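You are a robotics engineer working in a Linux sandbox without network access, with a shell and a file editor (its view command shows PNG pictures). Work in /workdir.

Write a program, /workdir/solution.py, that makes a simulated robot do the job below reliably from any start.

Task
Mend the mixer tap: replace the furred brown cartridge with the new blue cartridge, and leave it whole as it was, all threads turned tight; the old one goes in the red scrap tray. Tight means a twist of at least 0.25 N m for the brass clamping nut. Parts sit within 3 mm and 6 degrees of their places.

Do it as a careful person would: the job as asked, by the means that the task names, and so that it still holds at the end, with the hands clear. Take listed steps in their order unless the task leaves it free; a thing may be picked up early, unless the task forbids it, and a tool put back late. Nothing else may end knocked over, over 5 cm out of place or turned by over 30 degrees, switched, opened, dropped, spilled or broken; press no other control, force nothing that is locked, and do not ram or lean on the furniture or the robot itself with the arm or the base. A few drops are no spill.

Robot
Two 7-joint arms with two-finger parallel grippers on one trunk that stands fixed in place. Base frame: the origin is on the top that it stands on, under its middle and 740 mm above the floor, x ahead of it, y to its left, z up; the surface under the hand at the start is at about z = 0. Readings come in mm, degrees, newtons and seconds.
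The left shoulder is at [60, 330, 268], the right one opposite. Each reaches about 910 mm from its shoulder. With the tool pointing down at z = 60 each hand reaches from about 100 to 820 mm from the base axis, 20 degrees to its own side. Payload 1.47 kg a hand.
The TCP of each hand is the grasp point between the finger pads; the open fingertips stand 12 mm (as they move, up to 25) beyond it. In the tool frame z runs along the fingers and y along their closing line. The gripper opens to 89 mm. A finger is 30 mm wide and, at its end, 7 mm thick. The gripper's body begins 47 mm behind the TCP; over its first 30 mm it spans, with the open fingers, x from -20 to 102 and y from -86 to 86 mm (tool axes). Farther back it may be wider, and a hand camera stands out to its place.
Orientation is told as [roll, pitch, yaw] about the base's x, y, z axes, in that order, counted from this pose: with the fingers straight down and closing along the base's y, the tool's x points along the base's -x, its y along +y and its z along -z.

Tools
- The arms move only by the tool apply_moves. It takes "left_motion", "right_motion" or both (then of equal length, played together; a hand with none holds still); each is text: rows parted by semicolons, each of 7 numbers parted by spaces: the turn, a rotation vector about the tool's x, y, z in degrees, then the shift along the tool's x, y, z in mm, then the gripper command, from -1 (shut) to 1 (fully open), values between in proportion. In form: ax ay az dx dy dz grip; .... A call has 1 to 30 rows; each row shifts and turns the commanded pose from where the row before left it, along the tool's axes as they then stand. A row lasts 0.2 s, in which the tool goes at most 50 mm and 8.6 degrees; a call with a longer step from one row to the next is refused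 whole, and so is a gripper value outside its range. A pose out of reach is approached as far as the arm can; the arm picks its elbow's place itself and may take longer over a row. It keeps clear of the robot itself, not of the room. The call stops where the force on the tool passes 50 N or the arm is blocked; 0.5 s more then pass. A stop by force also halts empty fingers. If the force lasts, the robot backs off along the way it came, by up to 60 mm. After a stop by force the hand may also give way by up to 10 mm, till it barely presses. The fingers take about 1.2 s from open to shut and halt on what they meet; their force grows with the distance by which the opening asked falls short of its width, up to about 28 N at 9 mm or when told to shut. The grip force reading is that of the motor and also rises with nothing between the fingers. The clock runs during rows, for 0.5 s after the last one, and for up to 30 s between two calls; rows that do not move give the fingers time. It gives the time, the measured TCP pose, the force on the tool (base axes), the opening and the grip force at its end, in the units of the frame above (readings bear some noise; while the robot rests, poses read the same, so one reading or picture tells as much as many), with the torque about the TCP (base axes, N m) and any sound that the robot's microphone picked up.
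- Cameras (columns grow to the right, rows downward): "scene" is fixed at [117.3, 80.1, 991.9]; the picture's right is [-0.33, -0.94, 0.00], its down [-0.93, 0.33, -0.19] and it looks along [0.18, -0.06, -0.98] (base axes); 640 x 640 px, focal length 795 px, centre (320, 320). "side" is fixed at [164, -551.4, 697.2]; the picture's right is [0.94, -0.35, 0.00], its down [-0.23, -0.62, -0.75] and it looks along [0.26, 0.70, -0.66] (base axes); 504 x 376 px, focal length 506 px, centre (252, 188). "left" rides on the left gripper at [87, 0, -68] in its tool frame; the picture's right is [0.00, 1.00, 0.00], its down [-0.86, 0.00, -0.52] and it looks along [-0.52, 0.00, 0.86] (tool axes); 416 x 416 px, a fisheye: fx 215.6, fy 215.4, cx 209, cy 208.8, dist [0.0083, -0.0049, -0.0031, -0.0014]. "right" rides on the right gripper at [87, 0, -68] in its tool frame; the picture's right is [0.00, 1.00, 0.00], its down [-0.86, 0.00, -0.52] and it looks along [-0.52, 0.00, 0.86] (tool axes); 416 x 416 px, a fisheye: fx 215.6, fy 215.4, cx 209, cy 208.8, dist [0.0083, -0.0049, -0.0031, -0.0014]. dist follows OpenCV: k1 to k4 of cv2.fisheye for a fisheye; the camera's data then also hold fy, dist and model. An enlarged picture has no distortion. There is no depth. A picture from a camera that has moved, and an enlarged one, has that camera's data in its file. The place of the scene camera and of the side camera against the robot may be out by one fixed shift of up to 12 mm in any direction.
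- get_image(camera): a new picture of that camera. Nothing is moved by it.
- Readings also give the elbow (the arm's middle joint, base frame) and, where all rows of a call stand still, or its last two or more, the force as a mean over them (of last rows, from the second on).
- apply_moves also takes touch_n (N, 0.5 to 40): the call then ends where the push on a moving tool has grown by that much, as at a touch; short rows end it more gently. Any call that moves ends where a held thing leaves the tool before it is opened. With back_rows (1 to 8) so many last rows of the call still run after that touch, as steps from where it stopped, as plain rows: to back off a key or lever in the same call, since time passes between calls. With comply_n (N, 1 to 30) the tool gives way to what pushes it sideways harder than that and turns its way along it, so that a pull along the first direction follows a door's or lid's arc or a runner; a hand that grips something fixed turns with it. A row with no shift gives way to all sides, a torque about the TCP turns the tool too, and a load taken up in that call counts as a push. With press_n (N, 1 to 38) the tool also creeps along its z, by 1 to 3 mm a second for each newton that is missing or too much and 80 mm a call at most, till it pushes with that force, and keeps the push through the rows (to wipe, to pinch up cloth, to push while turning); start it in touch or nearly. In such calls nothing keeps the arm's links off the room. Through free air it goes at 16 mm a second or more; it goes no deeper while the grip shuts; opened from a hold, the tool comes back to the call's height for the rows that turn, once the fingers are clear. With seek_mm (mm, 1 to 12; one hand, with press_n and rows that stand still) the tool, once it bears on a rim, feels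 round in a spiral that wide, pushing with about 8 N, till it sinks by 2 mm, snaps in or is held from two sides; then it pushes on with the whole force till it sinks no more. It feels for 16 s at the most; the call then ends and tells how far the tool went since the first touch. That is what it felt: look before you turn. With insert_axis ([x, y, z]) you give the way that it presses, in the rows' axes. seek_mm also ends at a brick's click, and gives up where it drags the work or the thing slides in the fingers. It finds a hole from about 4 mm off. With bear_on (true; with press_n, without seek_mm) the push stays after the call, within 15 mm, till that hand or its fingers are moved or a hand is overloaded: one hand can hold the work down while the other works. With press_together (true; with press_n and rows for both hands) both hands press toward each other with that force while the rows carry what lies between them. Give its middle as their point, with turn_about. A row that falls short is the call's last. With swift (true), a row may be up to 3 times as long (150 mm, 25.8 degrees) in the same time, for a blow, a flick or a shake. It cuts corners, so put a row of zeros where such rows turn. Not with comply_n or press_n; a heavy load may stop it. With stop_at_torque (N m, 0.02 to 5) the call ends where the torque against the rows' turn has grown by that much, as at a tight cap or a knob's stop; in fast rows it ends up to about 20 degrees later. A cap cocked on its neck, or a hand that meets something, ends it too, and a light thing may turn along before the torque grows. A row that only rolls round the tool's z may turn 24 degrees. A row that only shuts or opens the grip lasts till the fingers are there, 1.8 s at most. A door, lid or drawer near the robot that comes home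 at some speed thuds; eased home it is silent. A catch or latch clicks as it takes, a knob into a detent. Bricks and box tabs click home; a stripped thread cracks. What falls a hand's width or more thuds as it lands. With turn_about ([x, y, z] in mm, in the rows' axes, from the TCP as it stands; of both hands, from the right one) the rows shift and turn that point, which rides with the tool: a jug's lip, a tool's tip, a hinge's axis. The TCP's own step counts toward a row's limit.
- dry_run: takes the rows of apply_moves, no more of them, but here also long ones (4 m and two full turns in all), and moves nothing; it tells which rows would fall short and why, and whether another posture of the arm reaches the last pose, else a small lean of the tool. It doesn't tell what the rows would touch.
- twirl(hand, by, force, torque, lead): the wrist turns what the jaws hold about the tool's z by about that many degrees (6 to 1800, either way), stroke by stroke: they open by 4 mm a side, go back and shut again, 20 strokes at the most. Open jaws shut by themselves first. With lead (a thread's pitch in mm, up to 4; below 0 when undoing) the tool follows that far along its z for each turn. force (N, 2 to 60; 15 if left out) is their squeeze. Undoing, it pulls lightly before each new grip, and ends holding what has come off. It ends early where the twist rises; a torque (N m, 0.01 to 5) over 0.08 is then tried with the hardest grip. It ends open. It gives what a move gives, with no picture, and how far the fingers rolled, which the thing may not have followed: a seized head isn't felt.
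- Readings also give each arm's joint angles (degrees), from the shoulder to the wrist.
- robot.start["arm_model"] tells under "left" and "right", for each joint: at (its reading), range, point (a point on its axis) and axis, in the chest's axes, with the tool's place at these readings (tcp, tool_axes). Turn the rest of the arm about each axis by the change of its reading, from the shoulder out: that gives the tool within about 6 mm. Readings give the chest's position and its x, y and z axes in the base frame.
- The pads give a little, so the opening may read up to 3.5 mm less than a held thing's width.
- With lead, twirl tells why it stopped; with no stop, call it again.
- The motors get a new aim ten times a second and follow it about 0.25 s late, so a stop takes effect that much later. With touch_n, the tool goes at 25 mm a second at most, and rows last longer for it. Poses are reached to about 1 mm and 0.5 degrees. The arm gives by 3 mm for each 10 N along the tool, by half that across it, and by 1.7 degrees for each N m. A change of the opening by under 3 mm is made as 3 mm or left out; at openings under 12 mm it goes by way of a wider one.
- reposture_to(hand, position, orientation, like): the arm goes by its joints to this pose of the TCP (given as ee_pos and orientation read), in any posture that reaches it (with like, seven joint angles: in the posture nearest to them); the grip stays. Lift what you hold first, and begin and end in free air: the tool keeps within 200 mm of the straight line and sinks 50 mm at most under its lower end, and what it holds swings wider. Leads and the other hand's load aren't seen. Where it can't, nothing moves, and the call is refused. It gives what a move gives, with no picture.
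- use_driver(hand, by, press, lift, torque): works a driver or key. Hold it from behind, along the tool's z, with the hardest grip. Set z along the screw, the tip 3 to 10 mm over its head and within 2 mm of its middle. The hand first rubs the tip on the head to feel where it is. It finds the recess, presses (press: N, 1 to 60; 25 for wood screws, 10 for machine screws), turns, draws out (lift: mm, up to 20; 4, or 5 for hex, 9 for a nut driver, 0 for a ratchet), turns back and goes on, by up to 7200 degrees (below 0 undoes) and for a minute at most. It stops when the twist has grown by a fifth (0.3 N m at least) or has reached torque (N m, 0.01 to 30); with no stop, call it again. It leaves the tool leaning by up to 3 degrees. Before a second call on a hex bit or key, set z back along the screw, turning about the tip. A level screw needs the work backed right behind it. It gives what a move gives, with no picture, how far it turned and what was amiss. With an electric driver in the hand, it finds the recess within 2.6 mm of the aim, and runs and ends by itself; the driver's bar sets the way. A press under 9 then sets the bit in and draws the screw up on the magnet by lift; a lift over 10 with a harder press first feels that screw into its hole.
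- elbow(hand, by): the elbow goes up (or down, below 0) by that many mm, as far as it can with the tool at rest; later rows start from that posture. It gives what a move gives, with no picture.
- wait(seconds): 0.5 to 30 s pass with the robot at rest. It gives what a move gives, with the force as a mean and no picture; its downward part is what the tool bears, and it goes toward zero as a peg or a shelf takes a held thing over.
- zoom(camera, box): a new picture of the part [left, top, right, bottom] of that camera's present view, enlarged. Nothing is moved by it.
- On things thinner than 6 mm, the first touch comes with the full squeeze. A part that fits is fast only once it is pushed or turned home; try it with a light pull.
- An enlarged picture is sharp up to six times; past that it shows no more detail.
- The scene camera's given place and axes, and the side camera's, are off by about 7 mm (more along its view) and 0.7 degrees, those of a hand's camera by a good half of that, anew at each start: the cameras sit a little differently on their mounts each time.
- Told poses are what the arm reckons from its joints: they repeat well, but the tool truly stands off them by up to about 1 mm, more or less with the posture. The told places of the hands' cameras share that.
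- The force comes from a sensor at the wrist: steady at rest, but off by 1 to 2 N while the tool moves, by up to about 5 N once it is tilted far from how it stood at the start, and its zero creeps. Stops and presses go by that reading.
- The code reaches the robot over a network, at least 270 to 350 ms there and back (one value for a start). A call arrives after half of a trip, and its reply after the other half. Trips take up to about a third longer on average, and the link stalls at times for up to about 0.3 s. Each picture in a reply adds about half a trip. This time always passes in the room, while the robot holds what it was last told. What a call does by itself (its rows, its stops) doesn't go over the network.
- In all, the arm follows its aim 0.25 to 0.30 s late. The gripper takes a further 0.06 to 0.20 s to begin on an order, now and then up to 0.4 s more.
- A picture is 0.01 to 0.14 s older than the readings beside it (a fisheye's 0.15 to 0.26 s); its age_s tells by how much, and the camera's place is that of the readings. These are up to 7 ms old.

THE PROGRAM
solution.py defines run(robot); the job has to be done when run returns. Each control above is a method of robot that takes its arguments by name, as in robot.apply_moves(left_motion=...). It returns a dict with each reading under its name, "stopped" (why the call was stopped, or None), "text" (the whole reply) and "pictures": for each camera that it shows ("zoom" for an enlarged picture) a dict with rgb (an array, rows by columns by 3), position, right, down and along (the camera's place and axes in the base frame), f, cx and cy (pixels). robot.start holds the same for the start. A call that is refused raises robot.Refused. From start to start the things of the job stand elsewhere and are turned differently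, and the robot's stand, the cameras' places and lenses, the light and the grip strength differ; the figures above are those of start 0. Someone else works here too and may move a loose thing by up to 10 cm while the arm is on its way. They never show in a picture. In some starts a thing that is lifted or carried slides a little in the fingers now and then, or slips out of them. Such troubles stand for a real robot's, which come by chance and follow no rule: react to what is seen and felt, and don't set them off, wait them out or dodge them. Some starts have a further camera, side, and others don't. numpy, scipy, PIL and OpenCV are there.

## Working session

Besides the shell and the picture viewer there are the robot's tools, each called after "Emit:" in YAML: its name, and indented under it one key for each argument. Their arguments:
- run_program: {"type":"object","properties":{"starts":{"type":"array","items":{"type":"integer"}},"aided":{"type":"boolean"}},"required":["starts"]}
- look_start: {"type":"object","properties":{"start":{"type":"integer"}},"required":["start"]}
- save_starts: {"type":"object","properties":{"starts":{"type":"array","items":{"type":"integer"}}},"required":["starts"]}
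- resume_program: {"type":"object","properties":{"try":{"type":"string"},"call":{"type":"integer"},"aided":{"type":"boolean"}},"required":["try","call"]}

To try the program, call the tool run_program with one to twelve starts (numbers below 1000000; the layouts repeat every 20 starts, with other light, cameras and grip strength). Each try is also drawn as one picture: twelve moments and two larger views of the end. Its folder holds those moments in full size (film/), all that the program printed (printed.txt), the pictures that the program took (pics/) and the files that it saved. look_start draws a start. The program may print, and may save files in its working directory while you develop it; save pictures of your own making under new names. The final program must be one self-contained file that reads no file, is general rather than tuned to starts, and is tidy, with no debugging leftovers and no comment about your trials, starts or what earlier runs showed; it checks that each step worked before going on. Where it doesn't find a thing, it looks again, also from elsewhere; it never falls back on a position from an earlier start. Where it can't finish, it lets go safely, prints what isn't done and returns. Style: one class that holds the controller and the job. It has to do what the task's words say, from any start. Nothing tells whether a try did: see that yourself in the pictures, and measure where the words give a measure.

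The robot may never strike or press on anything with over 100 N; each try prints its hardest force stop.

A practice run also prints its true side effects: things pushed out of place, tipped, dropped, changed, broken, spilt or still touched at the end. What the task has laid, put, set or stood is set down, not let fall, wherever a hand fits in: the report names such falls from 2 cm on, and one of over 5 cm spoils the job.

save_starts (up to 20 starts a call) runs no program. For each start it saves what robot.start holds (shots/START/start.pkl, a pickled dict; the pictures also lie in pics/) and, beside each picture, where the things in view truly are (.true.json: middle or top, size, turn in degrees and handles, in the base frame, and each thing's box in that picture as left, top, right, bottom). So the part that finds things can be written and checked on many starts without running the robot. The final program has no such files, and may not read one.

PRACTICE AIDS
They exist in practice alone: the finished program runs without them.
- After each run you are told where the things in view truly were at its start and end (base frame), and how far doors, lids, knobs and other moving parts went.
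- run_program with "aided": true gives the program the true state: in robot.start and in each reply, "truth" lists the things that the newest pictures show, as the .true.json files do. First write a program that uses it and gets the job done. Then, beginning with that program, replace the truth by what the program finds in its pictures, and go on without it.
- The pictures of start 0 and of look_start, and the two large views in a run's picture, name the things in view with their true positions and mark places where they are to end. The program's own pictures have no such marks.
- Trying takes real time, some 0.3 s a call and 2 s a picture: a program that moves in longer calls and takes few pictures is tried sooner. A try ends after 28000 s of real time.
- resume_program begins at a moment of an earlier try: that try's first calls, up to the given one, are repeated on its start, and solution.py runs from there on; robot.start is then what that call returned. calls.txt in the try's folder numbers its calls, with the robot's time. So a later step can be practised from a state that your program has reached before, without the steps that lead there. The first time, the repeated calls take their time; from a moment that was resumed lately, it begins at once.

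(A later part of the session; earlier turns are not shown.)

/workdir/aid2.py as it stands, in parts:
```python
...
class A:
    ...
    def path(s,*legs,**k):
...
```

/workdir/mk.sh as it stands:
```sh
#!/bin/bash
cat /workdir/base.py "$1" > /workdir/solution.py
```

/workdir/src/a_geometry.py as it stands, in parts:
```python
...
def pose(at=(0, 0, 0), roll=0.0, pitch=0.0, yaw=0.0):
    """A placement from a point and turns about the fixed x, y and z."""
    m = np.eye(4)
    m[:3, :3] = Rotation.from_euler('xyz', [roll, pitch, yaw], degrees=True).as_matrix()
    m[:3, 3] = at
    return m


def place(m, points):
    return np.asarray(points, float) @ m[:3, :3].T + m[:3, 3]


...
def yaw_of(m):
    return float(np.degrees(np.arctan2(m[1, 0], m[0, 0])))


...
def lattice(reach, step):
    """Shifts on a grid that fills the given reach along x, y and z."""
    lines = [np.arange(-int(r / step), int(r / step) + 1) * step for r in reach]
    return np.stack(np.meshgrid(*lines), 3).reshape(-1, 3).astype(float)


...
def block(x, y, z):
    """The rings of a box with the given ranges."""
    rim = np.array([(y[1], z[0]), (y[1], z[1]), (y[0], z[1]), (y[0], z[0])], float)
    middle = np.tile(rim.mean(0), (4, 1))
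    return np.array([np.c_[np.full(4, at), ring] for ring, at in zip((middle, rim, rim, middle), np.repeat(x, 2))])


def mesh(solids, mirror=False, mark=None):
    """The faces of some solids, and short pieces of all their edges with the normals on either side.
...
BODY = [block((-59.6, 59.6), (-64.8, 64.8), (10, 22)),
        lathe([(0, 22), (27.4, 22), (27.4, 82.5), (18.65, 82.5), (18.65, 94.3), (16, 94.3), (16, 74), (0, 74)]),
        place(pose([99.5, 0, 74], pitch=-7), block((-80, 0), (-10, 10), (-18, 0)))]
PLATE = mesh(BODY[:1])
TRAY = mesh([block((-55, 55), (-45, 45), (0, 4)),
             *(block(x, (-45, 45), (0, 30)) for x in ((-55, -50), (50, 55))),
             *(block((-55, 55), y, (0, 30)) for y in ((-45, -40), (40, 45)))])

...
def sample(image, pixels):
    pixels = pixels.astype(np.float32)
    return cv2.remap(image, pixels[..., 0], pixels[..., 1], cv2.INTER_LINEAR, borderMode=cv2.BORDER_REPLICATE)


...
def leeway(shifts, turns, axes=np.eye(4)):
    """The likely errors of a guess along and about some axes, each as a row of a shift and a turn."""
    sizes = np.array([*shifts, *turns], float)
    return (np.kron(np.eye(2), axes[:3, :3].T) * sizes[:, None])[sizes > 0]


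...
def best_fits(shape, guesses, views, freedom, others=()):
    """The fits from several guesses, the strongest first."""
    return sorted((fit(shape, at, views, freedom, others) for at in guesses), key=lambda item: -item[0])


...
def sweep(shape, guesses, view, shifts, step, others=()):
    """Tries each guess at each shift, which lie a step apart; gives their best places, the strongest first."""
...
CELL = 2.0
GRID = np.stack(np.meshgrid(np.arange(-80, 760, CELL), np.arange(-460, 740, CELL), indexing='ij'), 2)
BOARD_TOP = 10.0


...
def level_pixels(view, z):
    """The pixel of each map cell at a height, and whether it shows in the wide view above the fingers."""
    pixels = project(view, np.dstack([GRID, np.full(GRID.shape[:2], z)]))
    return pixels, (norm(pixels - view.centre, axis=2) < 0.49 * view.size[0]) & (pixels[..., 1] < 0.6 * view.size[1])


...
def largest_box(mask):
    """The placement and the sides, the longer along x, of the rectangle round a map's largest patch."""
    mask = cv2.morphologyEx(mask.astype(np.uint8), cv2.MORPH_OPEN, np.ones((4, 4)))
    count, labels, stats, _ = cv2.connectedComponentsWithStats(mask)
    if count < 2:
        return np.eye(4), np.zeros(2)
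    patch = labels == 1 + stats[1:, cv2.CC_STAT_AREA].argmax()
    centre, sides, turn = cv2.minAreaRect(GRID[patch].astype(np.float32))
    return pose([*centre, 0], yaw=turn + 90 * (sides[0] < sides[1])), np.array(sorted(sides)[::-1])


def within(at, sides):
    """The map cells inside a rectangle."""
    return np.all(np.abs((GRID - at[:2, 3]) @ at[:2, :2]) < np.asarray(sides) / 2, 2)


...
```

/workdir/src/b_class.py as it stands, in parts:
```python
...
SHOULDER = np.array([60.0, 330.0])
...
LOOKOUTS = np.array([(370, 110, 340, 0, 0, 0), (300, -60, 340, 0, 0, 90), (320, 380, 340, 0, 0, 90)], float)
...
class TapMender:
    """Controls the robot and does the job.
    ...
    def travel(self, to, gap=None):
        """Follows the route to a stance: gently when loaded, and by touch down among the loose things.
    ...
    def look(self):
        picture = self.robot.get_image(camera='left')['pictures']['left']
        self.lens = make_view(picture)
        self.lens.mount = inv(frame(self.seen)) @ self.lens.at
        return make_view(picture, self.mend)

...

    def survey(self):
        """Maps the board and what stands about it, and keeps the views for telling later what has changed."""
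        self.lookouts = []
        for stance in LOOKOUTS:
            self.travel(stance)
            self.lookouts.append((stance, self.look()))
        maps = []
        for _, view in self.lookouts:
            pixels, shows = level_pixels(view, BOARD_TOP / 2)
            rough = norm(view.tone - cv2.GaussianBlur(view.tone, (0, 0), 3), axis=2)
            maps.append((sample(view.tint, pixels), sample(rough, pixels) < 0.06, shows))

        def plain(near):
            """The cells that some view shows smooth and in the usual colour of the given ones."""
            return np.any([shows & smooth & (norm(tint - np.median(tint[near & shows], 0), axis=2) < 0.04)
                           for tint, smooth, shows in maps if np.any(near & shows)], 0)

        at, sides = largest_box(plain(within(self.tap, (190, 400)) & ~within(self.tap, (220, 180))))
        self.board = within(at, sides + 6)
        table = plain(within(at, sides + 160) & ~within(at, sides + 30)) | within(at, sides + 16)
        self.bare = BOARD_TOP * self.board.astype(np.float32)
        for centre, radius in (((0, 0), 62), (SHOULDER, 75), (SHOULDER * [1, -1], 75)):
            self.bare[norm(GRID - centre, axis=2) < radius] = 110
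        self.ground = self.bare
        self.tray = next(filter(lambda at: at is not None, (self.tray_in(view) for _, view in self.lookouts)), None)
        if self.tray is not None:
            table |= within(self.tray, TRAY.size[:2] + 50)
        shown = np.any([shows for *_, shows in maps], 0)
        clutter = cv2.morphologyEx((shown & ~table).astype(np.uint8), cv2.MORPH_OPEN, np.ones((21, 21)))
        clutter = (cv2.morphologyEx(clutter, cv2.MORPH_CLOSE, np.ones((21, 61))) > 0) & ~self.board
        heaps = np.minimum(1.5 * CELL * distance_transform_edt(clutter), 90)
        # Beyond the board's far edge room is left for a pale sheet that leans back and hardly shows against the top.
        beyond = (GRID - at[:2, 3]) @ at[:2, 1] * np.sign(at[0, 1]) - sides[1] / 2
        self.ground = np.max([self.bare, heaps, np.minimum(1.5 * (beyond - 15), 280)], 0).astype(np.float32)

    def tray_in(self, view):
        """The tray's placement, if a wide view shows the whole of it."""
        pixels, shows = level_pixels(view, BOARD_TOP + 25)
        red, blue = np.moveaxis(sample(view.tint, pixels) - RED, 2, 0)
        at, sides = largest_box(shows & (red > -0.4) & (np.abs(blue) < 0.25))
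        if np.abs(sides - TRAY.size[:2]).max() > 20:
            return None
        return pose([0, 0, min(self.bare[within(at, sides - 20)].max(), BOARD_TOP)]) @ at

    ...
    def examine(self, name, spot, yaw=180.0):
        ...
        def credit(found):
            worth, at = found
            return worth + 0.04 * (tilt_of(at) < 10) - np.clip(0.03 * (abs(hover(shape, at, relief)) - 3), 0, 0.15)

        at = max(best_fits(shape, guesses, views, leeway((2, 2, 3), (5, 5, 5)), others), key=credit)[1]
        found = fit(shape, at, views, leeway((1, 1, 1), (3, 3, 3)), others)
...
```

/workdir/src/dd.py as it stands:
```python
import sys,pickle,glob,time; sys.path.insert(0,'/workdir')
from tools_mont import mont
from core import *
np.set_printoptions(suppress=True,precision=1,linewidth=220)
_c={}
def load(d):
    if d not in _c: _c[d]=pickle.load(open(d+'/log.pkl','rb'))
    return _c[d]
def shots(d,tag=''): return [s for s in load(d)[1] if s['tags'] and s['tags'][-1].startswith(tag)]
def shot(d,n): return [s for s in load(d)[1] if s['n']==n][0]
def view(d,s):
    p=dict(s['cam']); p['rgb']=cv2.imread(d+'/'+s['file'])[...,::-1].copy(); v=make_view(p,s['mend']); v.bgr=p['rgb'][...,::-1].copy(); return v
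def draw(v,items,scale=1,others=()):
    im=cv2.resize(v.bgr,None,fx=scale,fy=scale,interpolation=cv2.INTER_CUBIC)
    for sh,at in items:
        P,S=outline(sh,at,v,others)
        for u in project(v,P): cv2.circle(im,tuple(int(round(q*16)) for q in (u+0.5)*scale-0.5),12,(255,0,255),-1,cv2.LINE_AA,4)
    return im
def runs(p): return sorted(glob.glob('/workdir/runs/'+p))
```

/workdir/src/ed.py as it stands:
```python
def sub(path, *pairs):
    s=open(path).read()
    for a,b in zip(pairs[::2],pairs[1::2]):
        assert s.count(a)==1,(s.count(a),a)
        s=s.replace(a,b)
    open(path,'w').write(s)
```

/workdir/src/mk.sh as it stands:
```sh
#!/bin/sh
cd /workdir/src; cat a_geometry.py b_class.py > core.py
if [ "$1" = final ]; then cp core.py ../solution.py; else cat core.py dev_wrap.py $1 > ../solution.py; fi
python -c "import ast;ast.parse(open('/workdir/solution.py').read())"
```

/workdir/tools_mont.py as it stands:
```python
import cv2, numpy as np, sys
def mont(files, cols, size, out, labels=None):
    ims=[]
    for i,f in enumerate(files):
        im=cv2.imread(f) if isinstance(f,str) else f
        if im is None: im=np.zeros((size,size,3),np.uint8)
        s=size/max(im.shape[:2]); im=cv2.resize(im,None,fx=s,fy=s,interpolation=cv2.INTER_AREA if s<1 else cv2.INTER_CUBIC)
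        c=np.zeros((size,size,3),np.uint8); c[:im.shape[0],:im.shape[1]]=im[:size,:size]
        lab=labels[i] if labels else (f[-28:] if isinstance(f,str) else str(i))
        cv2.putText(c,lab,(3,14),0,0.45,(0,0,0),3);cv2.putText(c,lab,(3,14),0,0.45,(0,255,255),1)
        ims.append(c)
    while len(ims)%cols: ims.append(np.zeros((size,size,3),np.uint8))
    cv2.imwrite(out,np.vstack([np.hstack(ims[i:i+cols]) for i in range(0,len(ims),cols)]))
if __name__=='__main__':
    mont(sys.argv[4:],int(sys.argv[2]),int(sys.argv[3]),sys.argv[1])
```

View /workdir/v/a.png

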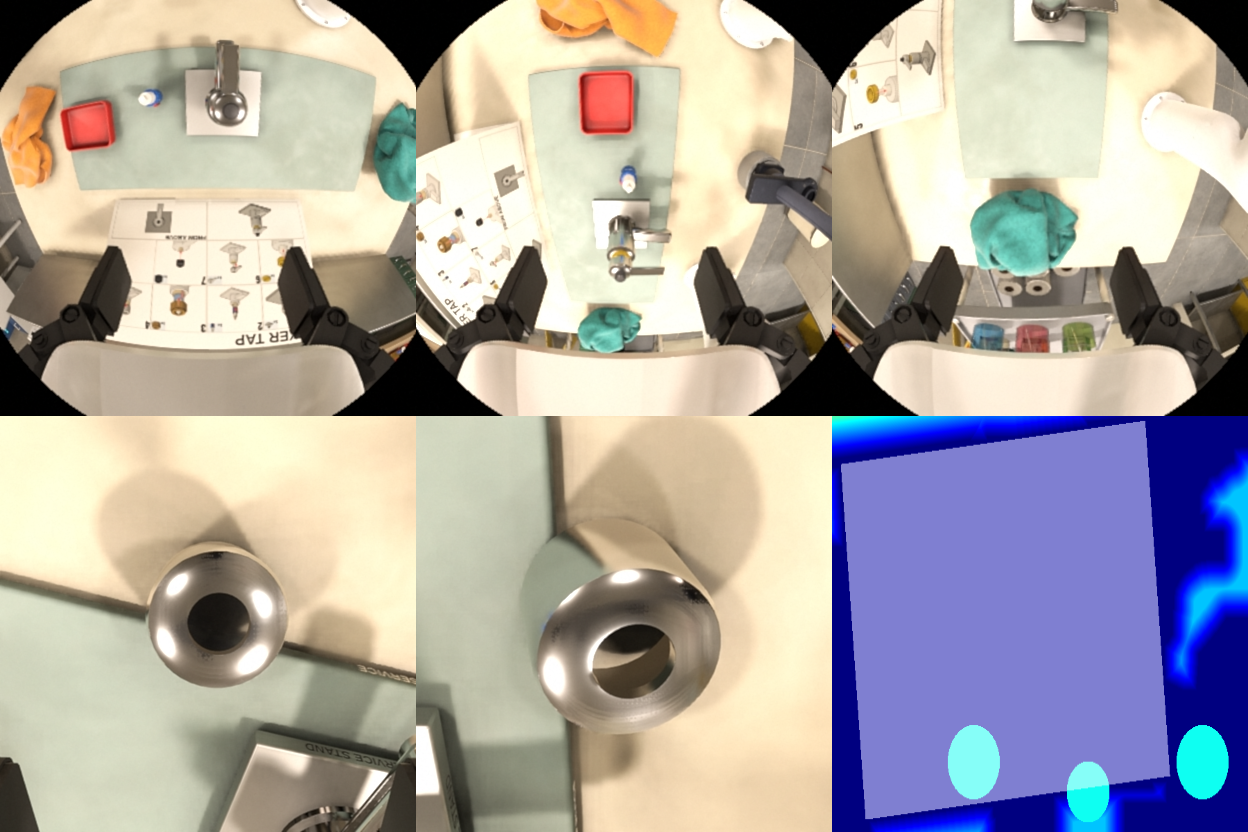

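```bash
cd /workdir; ls shots | tr '\n' ' '; python - <<'E'
import json,glob
seen=set()
for s in sorted(glob.glob('/workdir/shots/*'),key=lambda p:int(p.split('/')[-1])):
    T={}
    for f in glob.glob(s+'/pics/*.true.json'):
        j=json.load(open(f)); j=j if isinstance(j,list) else j.get('things',j)
        for t in j:
            if 'centre' in t: T[t['name']]=t
    b=T.get('tap service board');t=T.get('tap body');l=T.get('tap leaflet')
    if int(s.split('/')[-1])<20: print(s.split('/')[-1],b['centre'],b.get('size'),b['yaw'],'tap',t['centre'],t['yaw'],'leaf',l and (l['centre'],l.get('size'),l['yaw'],l.get('tilt')))
E
cat > /tmp/s1.py <<'E'
import sys; sys.path.insert(0,'/workdir/src')
from dd import *
for d in runs('02[2-9]*')+runs('03*'):
    if not glob.glob(d+'/maps.npz'): continue
    b=np.load(d+'/maps.npz')['board']; at,sides=largest_box(b)
    t=[s for s in shots(d,'survey')][0]['tap']
    print(d[14:],sides,(at[:2,3]-t[:2,3]),round(yaw_of(at),1),end=' | ')
E
python /tmp/s1.py | sed 's/ | /\n/g' | paste - - 
```

```text
0 1 10 11 12 13 14 15 16 17 18 19 2 3 4 5 6 7 8 9 0 [340.0, 135.0, 5.0] [660.0, 280.0, 10.0] -90.0 tap [281.0, 135.0, 52.0] -90.0 leaf ([605.0, 80.0, 133.0], [420.0, 193.0, 265.0], -87.0, 0)
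1 [340.0, 135.0, 5.0] [660.0, 280.0, 10.0] -90.0 tap [281.0, 135.0, 52.0] -90.0 leaf ([615.0, 181.0, 133.0], [420.0, 193.0, 265.0], -90.0, 0)
2 [340.0, 185.0, 5.0] [660.0, 280.0, 10.0] -90.0 tap [281.0, 185.0, 52.0] -90.0 leaf ([598.0, 186.0, 133.0], [420.0, 193.0, 265.0], -90.0, 0)
3 [290.0, 85.0, 5.0] [660.0, 280.0, 10.0] -90.0 tap [231.0, 85.0, 52.0] -90.0 leaf ([549.0, 64.0, 133.0], [420.0, 193.0, 265.0], -92.0, 0)
4 [340.0, 135.0, 5.0] [660.0, 280.0, 10.0] -90.0 tap [281.0, 135.0, 52.0] -90.0 leaf ([609.0, 151.0, 133.0], [420.0, 193.0, 265.0], -92.0, 0)
5 [340.0, 185.0, 5.0] [660.0, 280.0, 10.0] -90.0 tap [281.0, 185.0, 52.0] -90.0 leaf ([612.0, 169.0, 133.0], [420.0, 193.0, 265.0], -90.0, 0)
6 [340.0, 135.0, 5.0] [660.0, 280.0, 10.0] -90.0 tap [281.0, 135.0, 52.0] -90.0 leaf ([607.0, 130.0, 133.0], [420.0, 193.0, 265.0], -93.0, 0)
7 [290.0, 85.0, 5.0] [660.0, 280.0, 10.0] -90.0 tap [231.0, 85.0, 52.0] -90.0 leaf ([562.0, 137.0, 133.0], [420.0, 193.0, 265.0], -91.0, 0)
8 [340.0, 185.0, 5.0] [660.0, 280.0, 10.0] -90.0 tap [281.0, 185.0, 52.0] -90.0 leaf ([605.0, 175.0, 133.0], [420.0, 193.0, 265.0], -90.0, 0)
9 [340.0, 135.0, 5.0] [660.0, 280.0, 10.0] -90.0 tap [281.0, 135.0, 52.0] -90.0 leaf ([597.0, 104.0, 133.0], [420.0, 193.0, 265.0], -91.0, 0)
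10 [340.0, 135.0, 5.0] [660.0, 280.0, 10.0] -90.0 tap [281.0, 135.0, 52.0] -90.0 leaf ([603.0, 108.0, 133.0], [420.0, 193.0, 265.0], -90.0, 0)
11 [340.0, 135.0, 5.0] [660.0, 280.0, 10.0] -90.0 tap [281.0, 135.0, 52.0] -90.0 leaf ([599.0, 165.0, 133.0], [420.0, 193.0, 265.0], -90.0, 0)
12 [340.0, 135.0, 5.0] [660.0, 280.0, 10.0] -90.0 tap [281.0, 135.0, 52.0] -90.0 leaf ([607.0, 120.0, 133.0], [420.0, 193.0, 265.0], -92.0, 0)
13 [340.0, 135.0, 5.0] [660.0, 280.0, 10.0] -90.0 tap [281.0, 135.0, 52.0] -90.0 leaf ([598.0, 172.0, 133.0], [420.0, 193.0, 265.0], -90.0, 0)
14 [340.0, 135.0, 5.0] [660.0, 280.0, 10.0] -90.0 tap [281.0, 135.0, 52.0] -90.0 leaf ([610.0, 104.0, 133.0], [420.0, 193.0, 265.0], -89.0, 0)
15 [340.0, 185.0, 5.0] [660.0, 280.0, 10.0] -90.0 tap [281.0, 185.0, 52.0] -90.0 leaf ([615.0, 197.0, 133.0], [420.0, 193.0, 265.0], -89.0, 0)
16 [340.0, 135.0, 5.0] [660.0, 280.0, 10.0] -90.0 tap [281.0, 135.0, 52.0] -90.0 leaf ([610.0, 150.0, 133.0], [420.0, 193.0, 265.0], -90.0, 0)
17 [290.0, 85.0, 5.0] [660.0, 280.0, 10.0] -90.0 tap [231.0, 85.0, 52.0] -90.0 leaf ([557.0, 58.0, 133.0], [420.0, 193.0, 265.0], -89.0, 0)
18 [340.0, 135.0, 5.0] [660.0, 280.0, 10.0] -90.0 tap [281.0, 135.0, 52.0] -90.0 leaf ([605.0, 79.0, 133.0], [420.0, 193.0, 265.0], -92.0, 0)
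19 [340.0, 135.0, 5.0] [660.0, 280.0, 10.0] -90.0 tap [281.0, 135.0, 52.0] -90.0 leaf ([608.0, 218.0, 133.0], [420.0, 193.0, 265.0], -93.0, 0)
023_start20 [660. 280.] [39.5  3.2] 90.0	023_start21 [663.2 285. ] [40.   4.8] 90.4
023_start22 [662. 280.] [39.4  5.4] 90.0	023_start23 [662. 284.] [39.4  5.3] 90.0
023_start24 [664.8 286.5] [40.9  3.3] 90.4	023_start29 [662. 282.] [40.1  2.9] 90.0
023_start38 [660. 282.] [38.3  3.7] 90.0	023_start39 [662. 280.] [39.   4.5] 90.0
023_start46 [660. 280.] [39.2  3.8] 90.0	023_start47 [664.1 284.4] [37.5  5.2] 90.3
023_start50 [662. 282.] [38.6  4.4] 90.0	023_start51 [662. 282.] [38.2  6.2] 90.0
026_start22 [662. 282.] [38.4  5.3] 90.0	026_start29 [664.5 286.3] [40.1  2.1] 90.5
026_start47 [662. 282.] [38.3  5.4] 90.0	027_start22 [662. 282.] [38.5  5.3] 90.0
027_start29 [663.3 285.4] [40.   2.9] 90.3	027_start47 [660. 282.] [38.2  4.3] 90.0
029_start103 [662.8 287.2] [39.6  3.2] 90.9	031_start103 [664.9 285. ] [39.4  4.2] 90.4
031_start20 [664.5 283.4] [39.9  4.1] 90.4	031_start22 [662. 282.] [38.6  5.1] 90.0
031_start39 [662. 280.] [38.9  4.4] 90.0	032_start120 [663.1 284.8] [39.8  4.5] 90.3
032_start121 [662. 282.] [38.4  3.6] 90.0	032_start122 [662. 282.] [39.8  4.6] 90.0
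032_start123 [660. 284.] [39.2  0.9] 90.0	032_start124 [663.2 285.2] [39.7  5.5] 90.3
032_start125 [661.1 283.4] [39.8  4.8] 90.2	032_start126 [660. 282.] [37.9  3.5] 90.0
032_start127 [660. 282.] [38.6  3.4] 90.0	032_start128 [664. 282.] [38.4  5.2] 90.0
032_start129 [664. 282.] [38.6  7.5] 90.0	032_start130 [882.4 721.2] [ 43.7 105.4] 95.7
032_start131 [664.2 285.3] [39.   4.6] 90.4	
```

```bash
cd /workdir; cat > /tmp/s2.py <<'E'
import sys; sys.path.insert(0,'/workdir/src')
from dd import *
np.set_printoptions(precision=3)
d='/workdir/runs/032_start130'
ss=shots(d,'survey'); tap=ss[0]['tap']; ims=[]
near=within(tap, (190, 400)) & ~within(tap, (220, 180))
for s in ss:
    v=view(d,s); pixels, shows = level_pixels(v, 5)
    rough = norm(v.tone - cv2.GaussianBlur(v.tone, (0, 0), 3), axis=2)
    tint=sample(v.tint,pixels); med=np.median(tint[near&shows],0); print(med,(near&shows).sum())
    m=shows&(sample(rough,pixels)<0.06)&(norm(tint-med,axis=2)<0.04)
    im=sample(v.bgr,pixels)*shows[...,None]; im[m]=im[m]*0.5+np.array([127,0,0]); ims.append(im[::-1,::-1])
cv2.imwrite('/workdir/v/a.png',np.hstack(ims))
E
python /tmp/s2.py
```

```text
[-0.015 -0.107] 10450
[-0.014 -0.109] 5225
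[-0.017 -0.107] 5225
```

View /workdir/v/a.png

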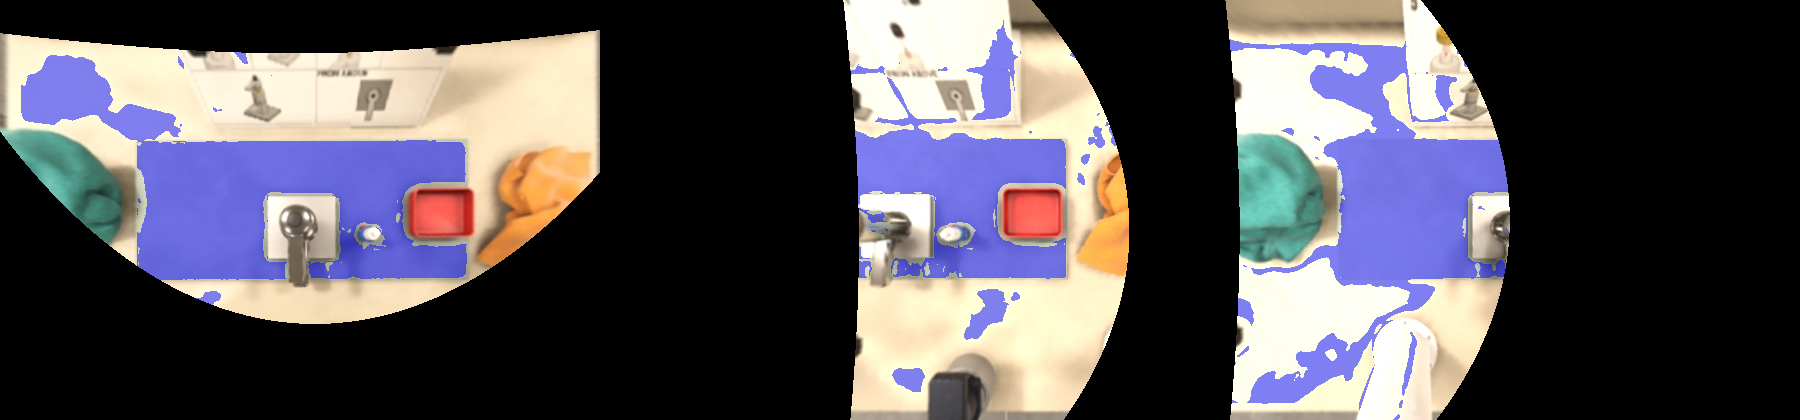

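```bash
cd /workdir; cat > /tmp/s3.py <<'E'
import sys; sys.path.insert(0,'/workdir/src')
from dd import *
from multiprocessing import Pool
BOARD = mesh([block((-140, 140), (-330, 330), (0, 10))])
def one(d):
    ss=shots(d,'survey')[:3]; tap=ss[0]['tap']; views=[view(d,s) for s in ss]
    t=time.time()
    guesses=[tap @ pose(yaw=turn) for turn in range(-90,90,3)]
    guesses=sweep(BOARD,guesses,views[0],lattice((100,270,0),8)@tap[:3,:3].T,8)[:4]
    F=best_fits(BOARD,guesses,views,leeway((5,5,0),(0,0,1.5)))
    w,at=F[0]
    return d[14:],round(w,2),at[:2,3]-tap[:2,3],round(yaw_of(at)%180,1),[round(f[0],2) for f in F],round(time.time()-t,1)
if __name__=='__main__':
    ds=[d for d in runs('02[2-9]*')+runs('03*') if glob.glob(d+'/maps.npz')]
    with Pool(2) as p:
        for r in p.map(one,ds): print(*r)
E
python /tmp/s3.py
```

```text
023_start20 0.52 [34.2 -2.9] 180.0 [0.52, 0.52, 0.25, 0.17] 6.0
023_start21 0.53 [34.  -1.8] 0.3 [0.53, 0.52, 0.17, 0.16] 5.8
023_start22 0.5 [34.1 -1.9] 179.9 [0.5, 0.49, 0.17, 0.17] 5.8
023_start23 0.5 [33.7 -0.6] 179.9 [0.5, 0.48, 0.46, 0.19] 5.2
023_start24 0.53 [34.6 -2. ] 0.1 [0.53, 0.51, 0.5, 0.17] 5.5
023_start29 0.52 [34.1 -3.6] 0.1 [0.52, 0.5, 0.5, 0.18] 5.2
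023_start38 0.59 [33.7 -2.8] 180.0 [0.59, 0.58, 0.17, 0.15] 4.7
023_start39 0.54 [34.2 -3.1] 0.1 [0.54, 0.52, 0.17, 0.17] 5.4
023_start46 0.56 [34.1 -1.9] 179.9 [0.56, 0.55, 0.55, 0.19] 5.2
023_start47 0.58 [34.2 -0.9] 0.2 [0.58, 0.58, 0.56, 0.54] 4.6
023_start50 0.53 [33.9 -1.8] 0.1 [0.53, 0.52, 0.49, 0.18] 5.5
023_start51 0.49 [34.1 -2.2] 179.9 [0.49, 0.47, 0.17, 0.16] 5.5
026_start22 0.48 [33.4 -2. ] 0.3 [0.48, 0.47, 0.18, 0.17] 5.4
026_start29 0.5 [34.1 -2.3] 0.2 [0.5, 0.5, 0.48, 0.18] 5.1
026_start47 0.59 [34.4 -2. ] 0.1 [0.59, 0.58, 0.57, 0.55] 5.1
027_start22 0.49 [34. -2.] 0.1 [0.49, 0.45, 0.18, 0.17] 5.2
027_start29 0.52 [34.2 -2.4] 0.2 [0.52, 0.51, 0.5, 0.18] 5.8
027_start47 0.59 [34.1 -2.7] 180.0 [0.59, 0.59, 0.57, 0.17] 5.3
029_start103 0.35 [32.2 -3.8] 0.6 [0.35, 0.34, 0.17, 0.16] 5.4
031_start103 0.52 [35. -2.] 0.2 [0.52, 0.51, 0.18, 0.17] 5.2
031_start20 0.55 [34.2 -2.6] 0.0 [0.55, 0.54, 0.27, 0.18] 5.0
031_start22 0.47 [34.2 -1.8] 0.1 [0.47, 0.46, 0.18, 0.17] 5.4
031_start39 0.54 [33.8 -3.1] 180.0 [0.54, 0.53, 0.17, 0.17] 5.2
032_start120 0.48 [34.2 -2.2] 0.2 [0.48, 0.47, 0.46, 0.18] 4.3
032_start121 0.61 [34.1 -2.9] 0.1 [0.61, 0.6, 0.2, 0.18] 5.8
032_start122 0.49 [34.5  0.1] 180.0 [0.49, 0.49, 0.47, 0.18] 4.4
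032_start123 0.49 [34.9 -4.3] 0.1 [0.49, 0.49, 0.45, 0.18] 6.0
032_start124 0.55 [34.6 -1.2] 0.1 [0.55, 0.55, 0.18, 0.18] 6.3
032_start125 0.57 [34.1 -1.8] 0.1 [0.57, 0.56, 0.18, 0.17] 4.6
032_start126 0.54 [33.6 -2.3] 0.1 [0.54, 0.53, 0.52, 0.5] 5.6
032_start127 0.58 [34.3 -2.8] 0.0 [0.58, 0.57, 0.57, 0.18] 5.1
032_start128 0.58 [34.  -1.9] 179.9 [0.58, 0.57, 0.35, 0.17] 3.2
032_start129 0.52 [33.5 -1.6] 0.1 [0.52, 0.5, 0.49, 0.18] 3.1
032_start130 0.45 [34.  -2.3] 0.0 [0.45, 0.43, 0.18, 0.16] 3.4
032_start131 0.49 [33.5 -2.1] 0.2 [0.49, 0.49, 0.17, 0.16] 3.4
```

```bash
cd /workdir/src; python - <<'E'
from ed import sub
sub('a_geometry.py','''PLATE = mesh(BODY[:1])
''','''PLATE = mesh(BODY[:1])
BOARD_TOP = 10.0
BOARD = mesh([block((-330, 330), (-140, 140), (0, BOARD_TOP))])
''','''indexing='ij'), 2)
BOARD_TOP = 10.0
''','''indexing='ij'), 2)
''','cv2.MORPH_OPEN, np.ones((4, 4)))','cv2.MORPH_OPEN, np.ones((5, 5)))')
s=open('b_class.py').read()
a=s.index('    def survey(self):'); b=s.index('    def tray_in(self')
s=s[:a]+'''    def survey(self):
        """Finds the board and the tray, and keeps the views for telling later what has changed."""
        self.lookouts = []
        for stance in LOOKOUTS:
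            self.travel(stance)
            self.lookouts.append((stance, self.look()))
        views = [view for _, view in self.lookouts]
        guesses = [self.tap @ pose(yaw=turn) for turn in range(0, 180, 3)]
        guesses = sweep(BOARD, guesses, views[0], lattice((270, 270, 0), 10), 10)[:4]
        worth, board = best_fits(BOARD, guesses, views, leeway((6, 6, 0), (0, 0, 1.5)))[0]
        if worth < 0.26:
            raise LookupError('the board was not found')
        self.board = within(board, BOARD.size[:2])
        self.bare = BOARD_TOP * self.board.astype(np.float32)
        for centre, radius in (((0, 0), 62), (SHOULDER, 75), (SHOULDER * [1, -1], 75)):
            self.bare[norm(GRID - centre, axis=2) < radius] = 110
        self.tray = next((at for at in map(self.tray_in, views) if at is not None), None)
        self.ground = np.maximum(self.bare, self.clutter(board, views)).astype(np.float32)

    def clutter(self, board, views):
        """The likely height of what lies about the board: all that no view shows smooth and in the top's colour."""
        sides = BOARD.size[:2]
        around, table = within(board, sides + 160) & ~within(board, sides + 30), within(board, sides + 16)
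        if self.tray is not None:
            table |= within(self.tray, TRAY.size[:2] + 50)
        shown = np.zeros_like(table)
        for view in views:
            pixels, shows = level_pixels(view, BOARD_TOP / 2)
            tint = sample(view.tint, pixels)
            smooth = sample(norm(view.tone - cv2.GaussianBlur(view.tone, (0, 0), 3), axis=2), pixels) < 0.06
            table |= shows & smooth & (norm(tint - np.median(tint[around & shows], 0), axis=2) < 0.04)
            shown |= shows
        taken = cv2.morphologyEx((shown & ~table).astype(np.uint8), cv2.MORPH_OPEN, np.ones((21, 21)))
        taken = (cv2.morphologyEx(taken, cv2.MORPH_CLOSE, np.ones((21, 61))) > 0) & ~self.board
        heaps = np.minimum(1.5 * CELL * distance_transform_edt(taken), 90)
        # Beyond the board's far edge room is left for a pale sheet that leans back and hardly shows against the top.
        beyond = (GRID - board[:2, 3]) @ board[:2, 1] * np.sign(board[0, 1]) - sides[1] / 2
        return np.maximum(heaps, np.minimum(1.5 * (beyond - 15), 280))

'''+s[b:]
open('b_class.py','w').write(s)
sub('b_class.py','''            worth, at = found
            return worth + 0.04''','''            worth, at = found
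            if norm(place(at, shape.middle)[:2] - self.tap[:2, 3]) < 30:
                return 0.0
            return worth + 0.04''')
E
./mk.sh; awk 'length>120' core.py; cat > /tmp/s4.py <<'E'
import sys; sys.path.insert(0,'/workdir/src')
from dd import *
from multiprocessing import Pool
def one(d):
    ss=shots(d,'survey')[:3]; views=[view(d,s) for s in ss]
    j=TapMender.__new__(TapMender); j.tap=ss[0]['tap']; j.tray=None
    j.travel=lambda s:None; it=iter(views); j.look=lambda:next(it)
    t=time.time(); j.survey(); t=time.time()-t
    at,sides=largest_box(j.board); tr=ss[-1]['truth'].get('tray')
    im=cv2.applyColorMap(np.clip(j.ground*1.5,0,255).astype(np.uint8),cv2.COLORMAP_JET)[::-1,::-1]
    im=cv2.resize(im,(300,210)); cv2.putText(im,d[18:],(5,200),0,0.5,(255,255,255),1)
    return (d[14:],at[:2,3]-j.tap[:2,3],round(yaw_of(at)%180,1),None if j.tray is None else j.tray[:2,3]-tr['centre'][:2],round(t,1)),im
if __name__=='__main__':
    ds={d.split('start')[1]:d for d in runs('02[2-9]*')+runs('03*') if glob.glob(d+'/maps.npz')}
    with Pool(2) as p: R=p.map(one,list(ds.values()))
    for r,_ in R: print(*r)
    ims=[i for _,i in R]; ims+= [ims[0]*0]*(-len(ims)%5)
    cv2.imwrite('/workdir/v/a.png',np.vstack([np.hstack(ims[k:k+5]) for k in range(0,len(ims),5)]))
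E
python /tmp/s4.py
```

```text
031_start20 [34.6 -1.9] 90.0 [-0.8  0.8] 7.4
023_start21 [34.8 -2.2] 90.0 [2. 3.] 6.4
031_start22 [32.9 -1.9] 90.2 [1.8 2.4] 7.3
023_start23 [33.4 -0.7] 90.0 [3.9 0.3] 6.8
023_start24 [34.8 -1.8] 90.0 [2. 0.] 7.2
027_start29 [34. -3.] 90.0 [ 1. -2.] 7.6
023_start38 [34.3 -3.3] 90.0 [-1.  1.] 7.7
031_start39 [33.9 -3.6] 90.0 [-0.8  0.8] 7.7
023_start46 [34.2 -1.2] 90.0 [-1.  1.] 7.3
027_start47 [34.2 -2.7] 90.0 [-0. -1.] 6.6
023_start50 [33.6 -1.6] 90.0 [-0.  1.] 6.4
023_start51 [34.2 -1.8] 90.0 [0. 2.] 6.7
031_start103 [34.2 -2.6] 90.0 [ 5.5 -2.4] 6.4
032_start120 [34.8 -2.3] 90.0 [0.5 2.3] 6.7
032_start121 [34.4 -2.4] 90.0 [-1.  2.] 7.6
032_start122 [34.8  0.6] 90.0 [5. 2.] 7.3
032_start123 [35.2 -4.1] 90.0 [ 4.1 -5.5] 6.9
032_start124 [34.3 -1.8] 90.3 [1. 2.] 6.6
032_start125 [34.4 -2.2] 90.0 [0.5 0.1] 7.3
032_start126 [33.9 -1.5] 90.0 [1. 1.] 6.9
032_start127 [34.6 -3.6] 90.0 [-0.8 -2.2] 7.2
032_start128 [34.4 -1.8] 90.0 [-1.  1.] 6.9
032_start129 [33.6 -1.5] 90.0 [-1.  5.] 6.9
032_start130 [33.  -2.3] 90.0 [-1.  2.] 7.2
032_start131 [33.4 -2.2] 90.3 [1. 3.] 5.8
```

View /workdir/v/a.png

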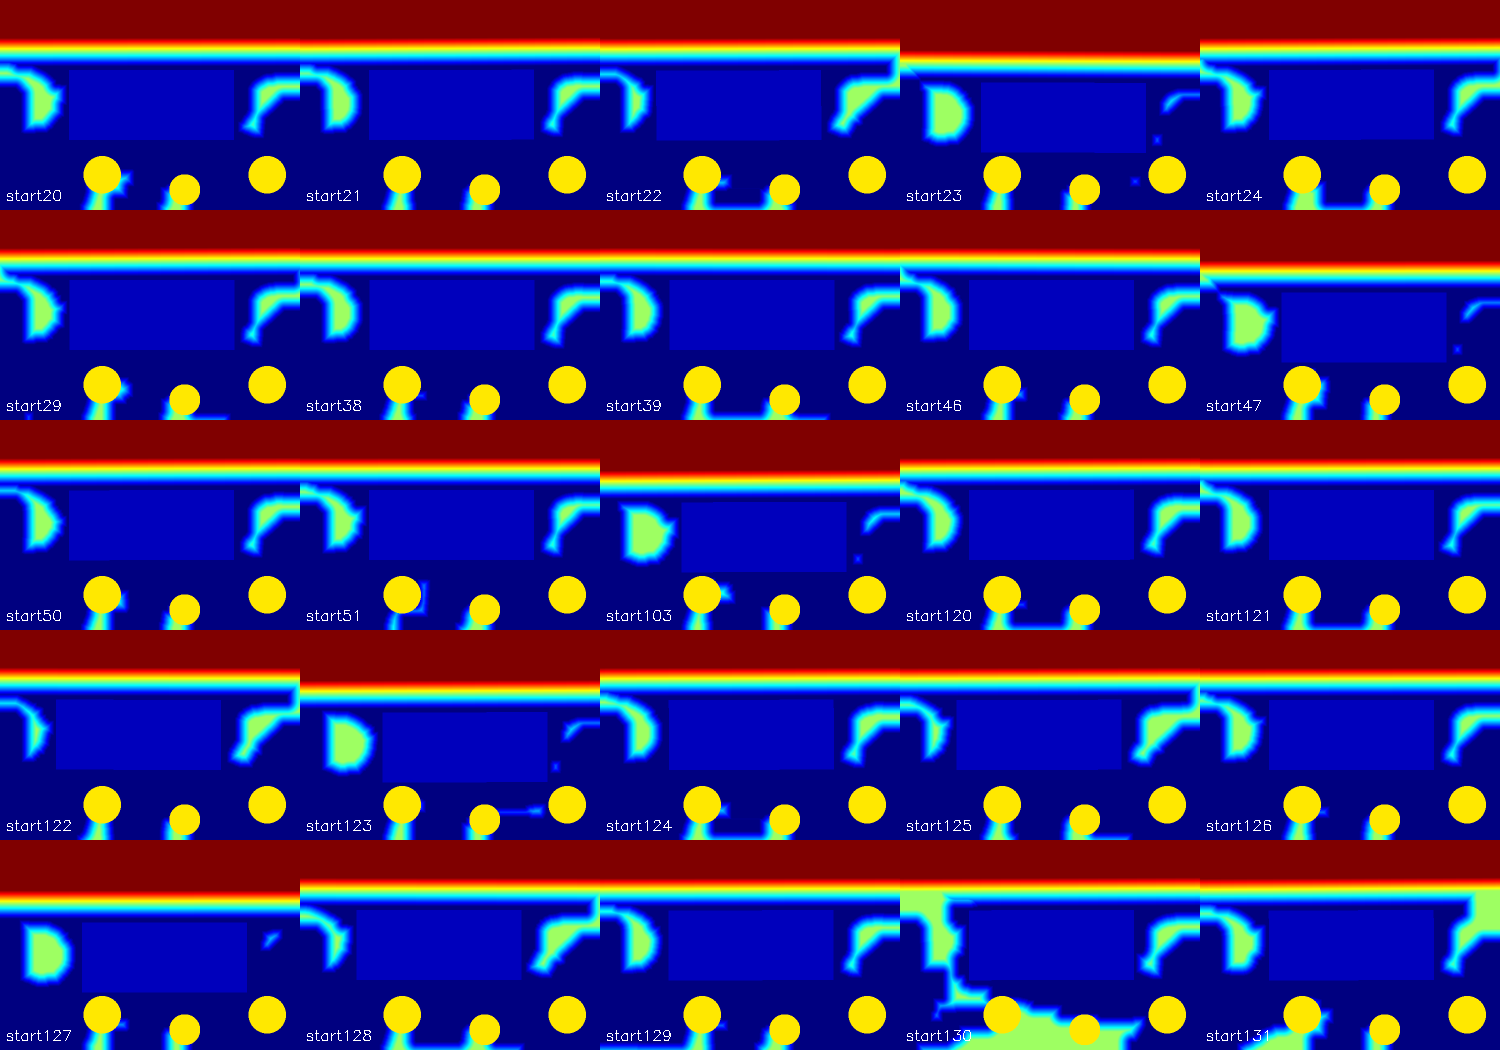

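```bash
cd /workdir/src; ls -la; cat mk.sh; wc -l a_geometry.py b_class.py dev_wrap.py
```

```text
total 300
drwxr-xr-x 2 agent agent  4096 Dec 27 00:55 .
drwxr-xr-x 9 agent agent  4096 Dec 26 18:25 ..
-rw-r--r-- 1 agent agent 28588 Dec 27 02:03 a_geometry.py
-rw-r--r-- 1 agent agent 43383 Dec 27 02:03 b_class.py
-rw-r--r-- 1 agent agent 71971 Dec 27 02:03 core.py
-rw-r--r-- 1 agent agent   963 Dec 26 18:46 dd.py
-rw-r--r-- 1 agent agent  5997 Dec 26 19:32 dev_wrap.py
-rw-r--r-- 1 agent agent   188 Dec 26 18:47 ed.py
-rw-r--r-- 1 agent agent 70674 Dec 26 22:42 final_v1.py
-rw-r--r-- 1 agent agent   241 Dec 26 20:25 m_cal.py
-rw-r--r-- 1 agent agent  3724 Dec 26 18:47 m_test1.py
-rw-r--r-- 1 agent agent   363 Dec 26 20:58 m_test2.py
-rw-r--r-- 1 agent agent   392 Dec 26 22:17 m_test3.py
-rw-r--r-- 1 agent agent  2662 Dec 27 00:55 m_test4.py
-rwxr-xr-x 1 agent agent   242 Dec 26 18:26 mk.sh
-rw-r--r-- 1 agent agent  1204 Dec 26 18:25 o1.py
-rw-r--r-- 1 agent agent   563 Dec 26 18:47 o2.py
-rw-r--r-- 1 agent agent   830 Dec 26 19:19 o3.py
-rw-r--r-- 1 agent agent   254 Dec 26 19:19 o4.py
-rw-r--r-- 1 agent agent   808 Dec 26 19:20 o5.py
-rw-r--r-- 1 agent agent   844 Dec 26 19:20 o6.py
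-rw-r--r-- 1 agent agent   366 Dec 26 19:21 o7.py
-rw-r--r-- 1 agent agent  1044 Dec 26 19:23 o8.py
-rw-r--r-- 1 agent agent   963 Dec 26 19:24 o9.py
#!/bin/sh
cd /workdir/src; cat a_geometry.py b_class.py > core.py
if [ "$1" = final ]; then cp core.py ../solution.py; else cat core.py dev_wrap.py $1 > ../solution.py; fi
python -c "import ast;ast.parse(open('/workdir/solution.py').read())"
  576 a_geometry.py
  836 b_class.py
  110 dev_wrap.py
 1522 total
```

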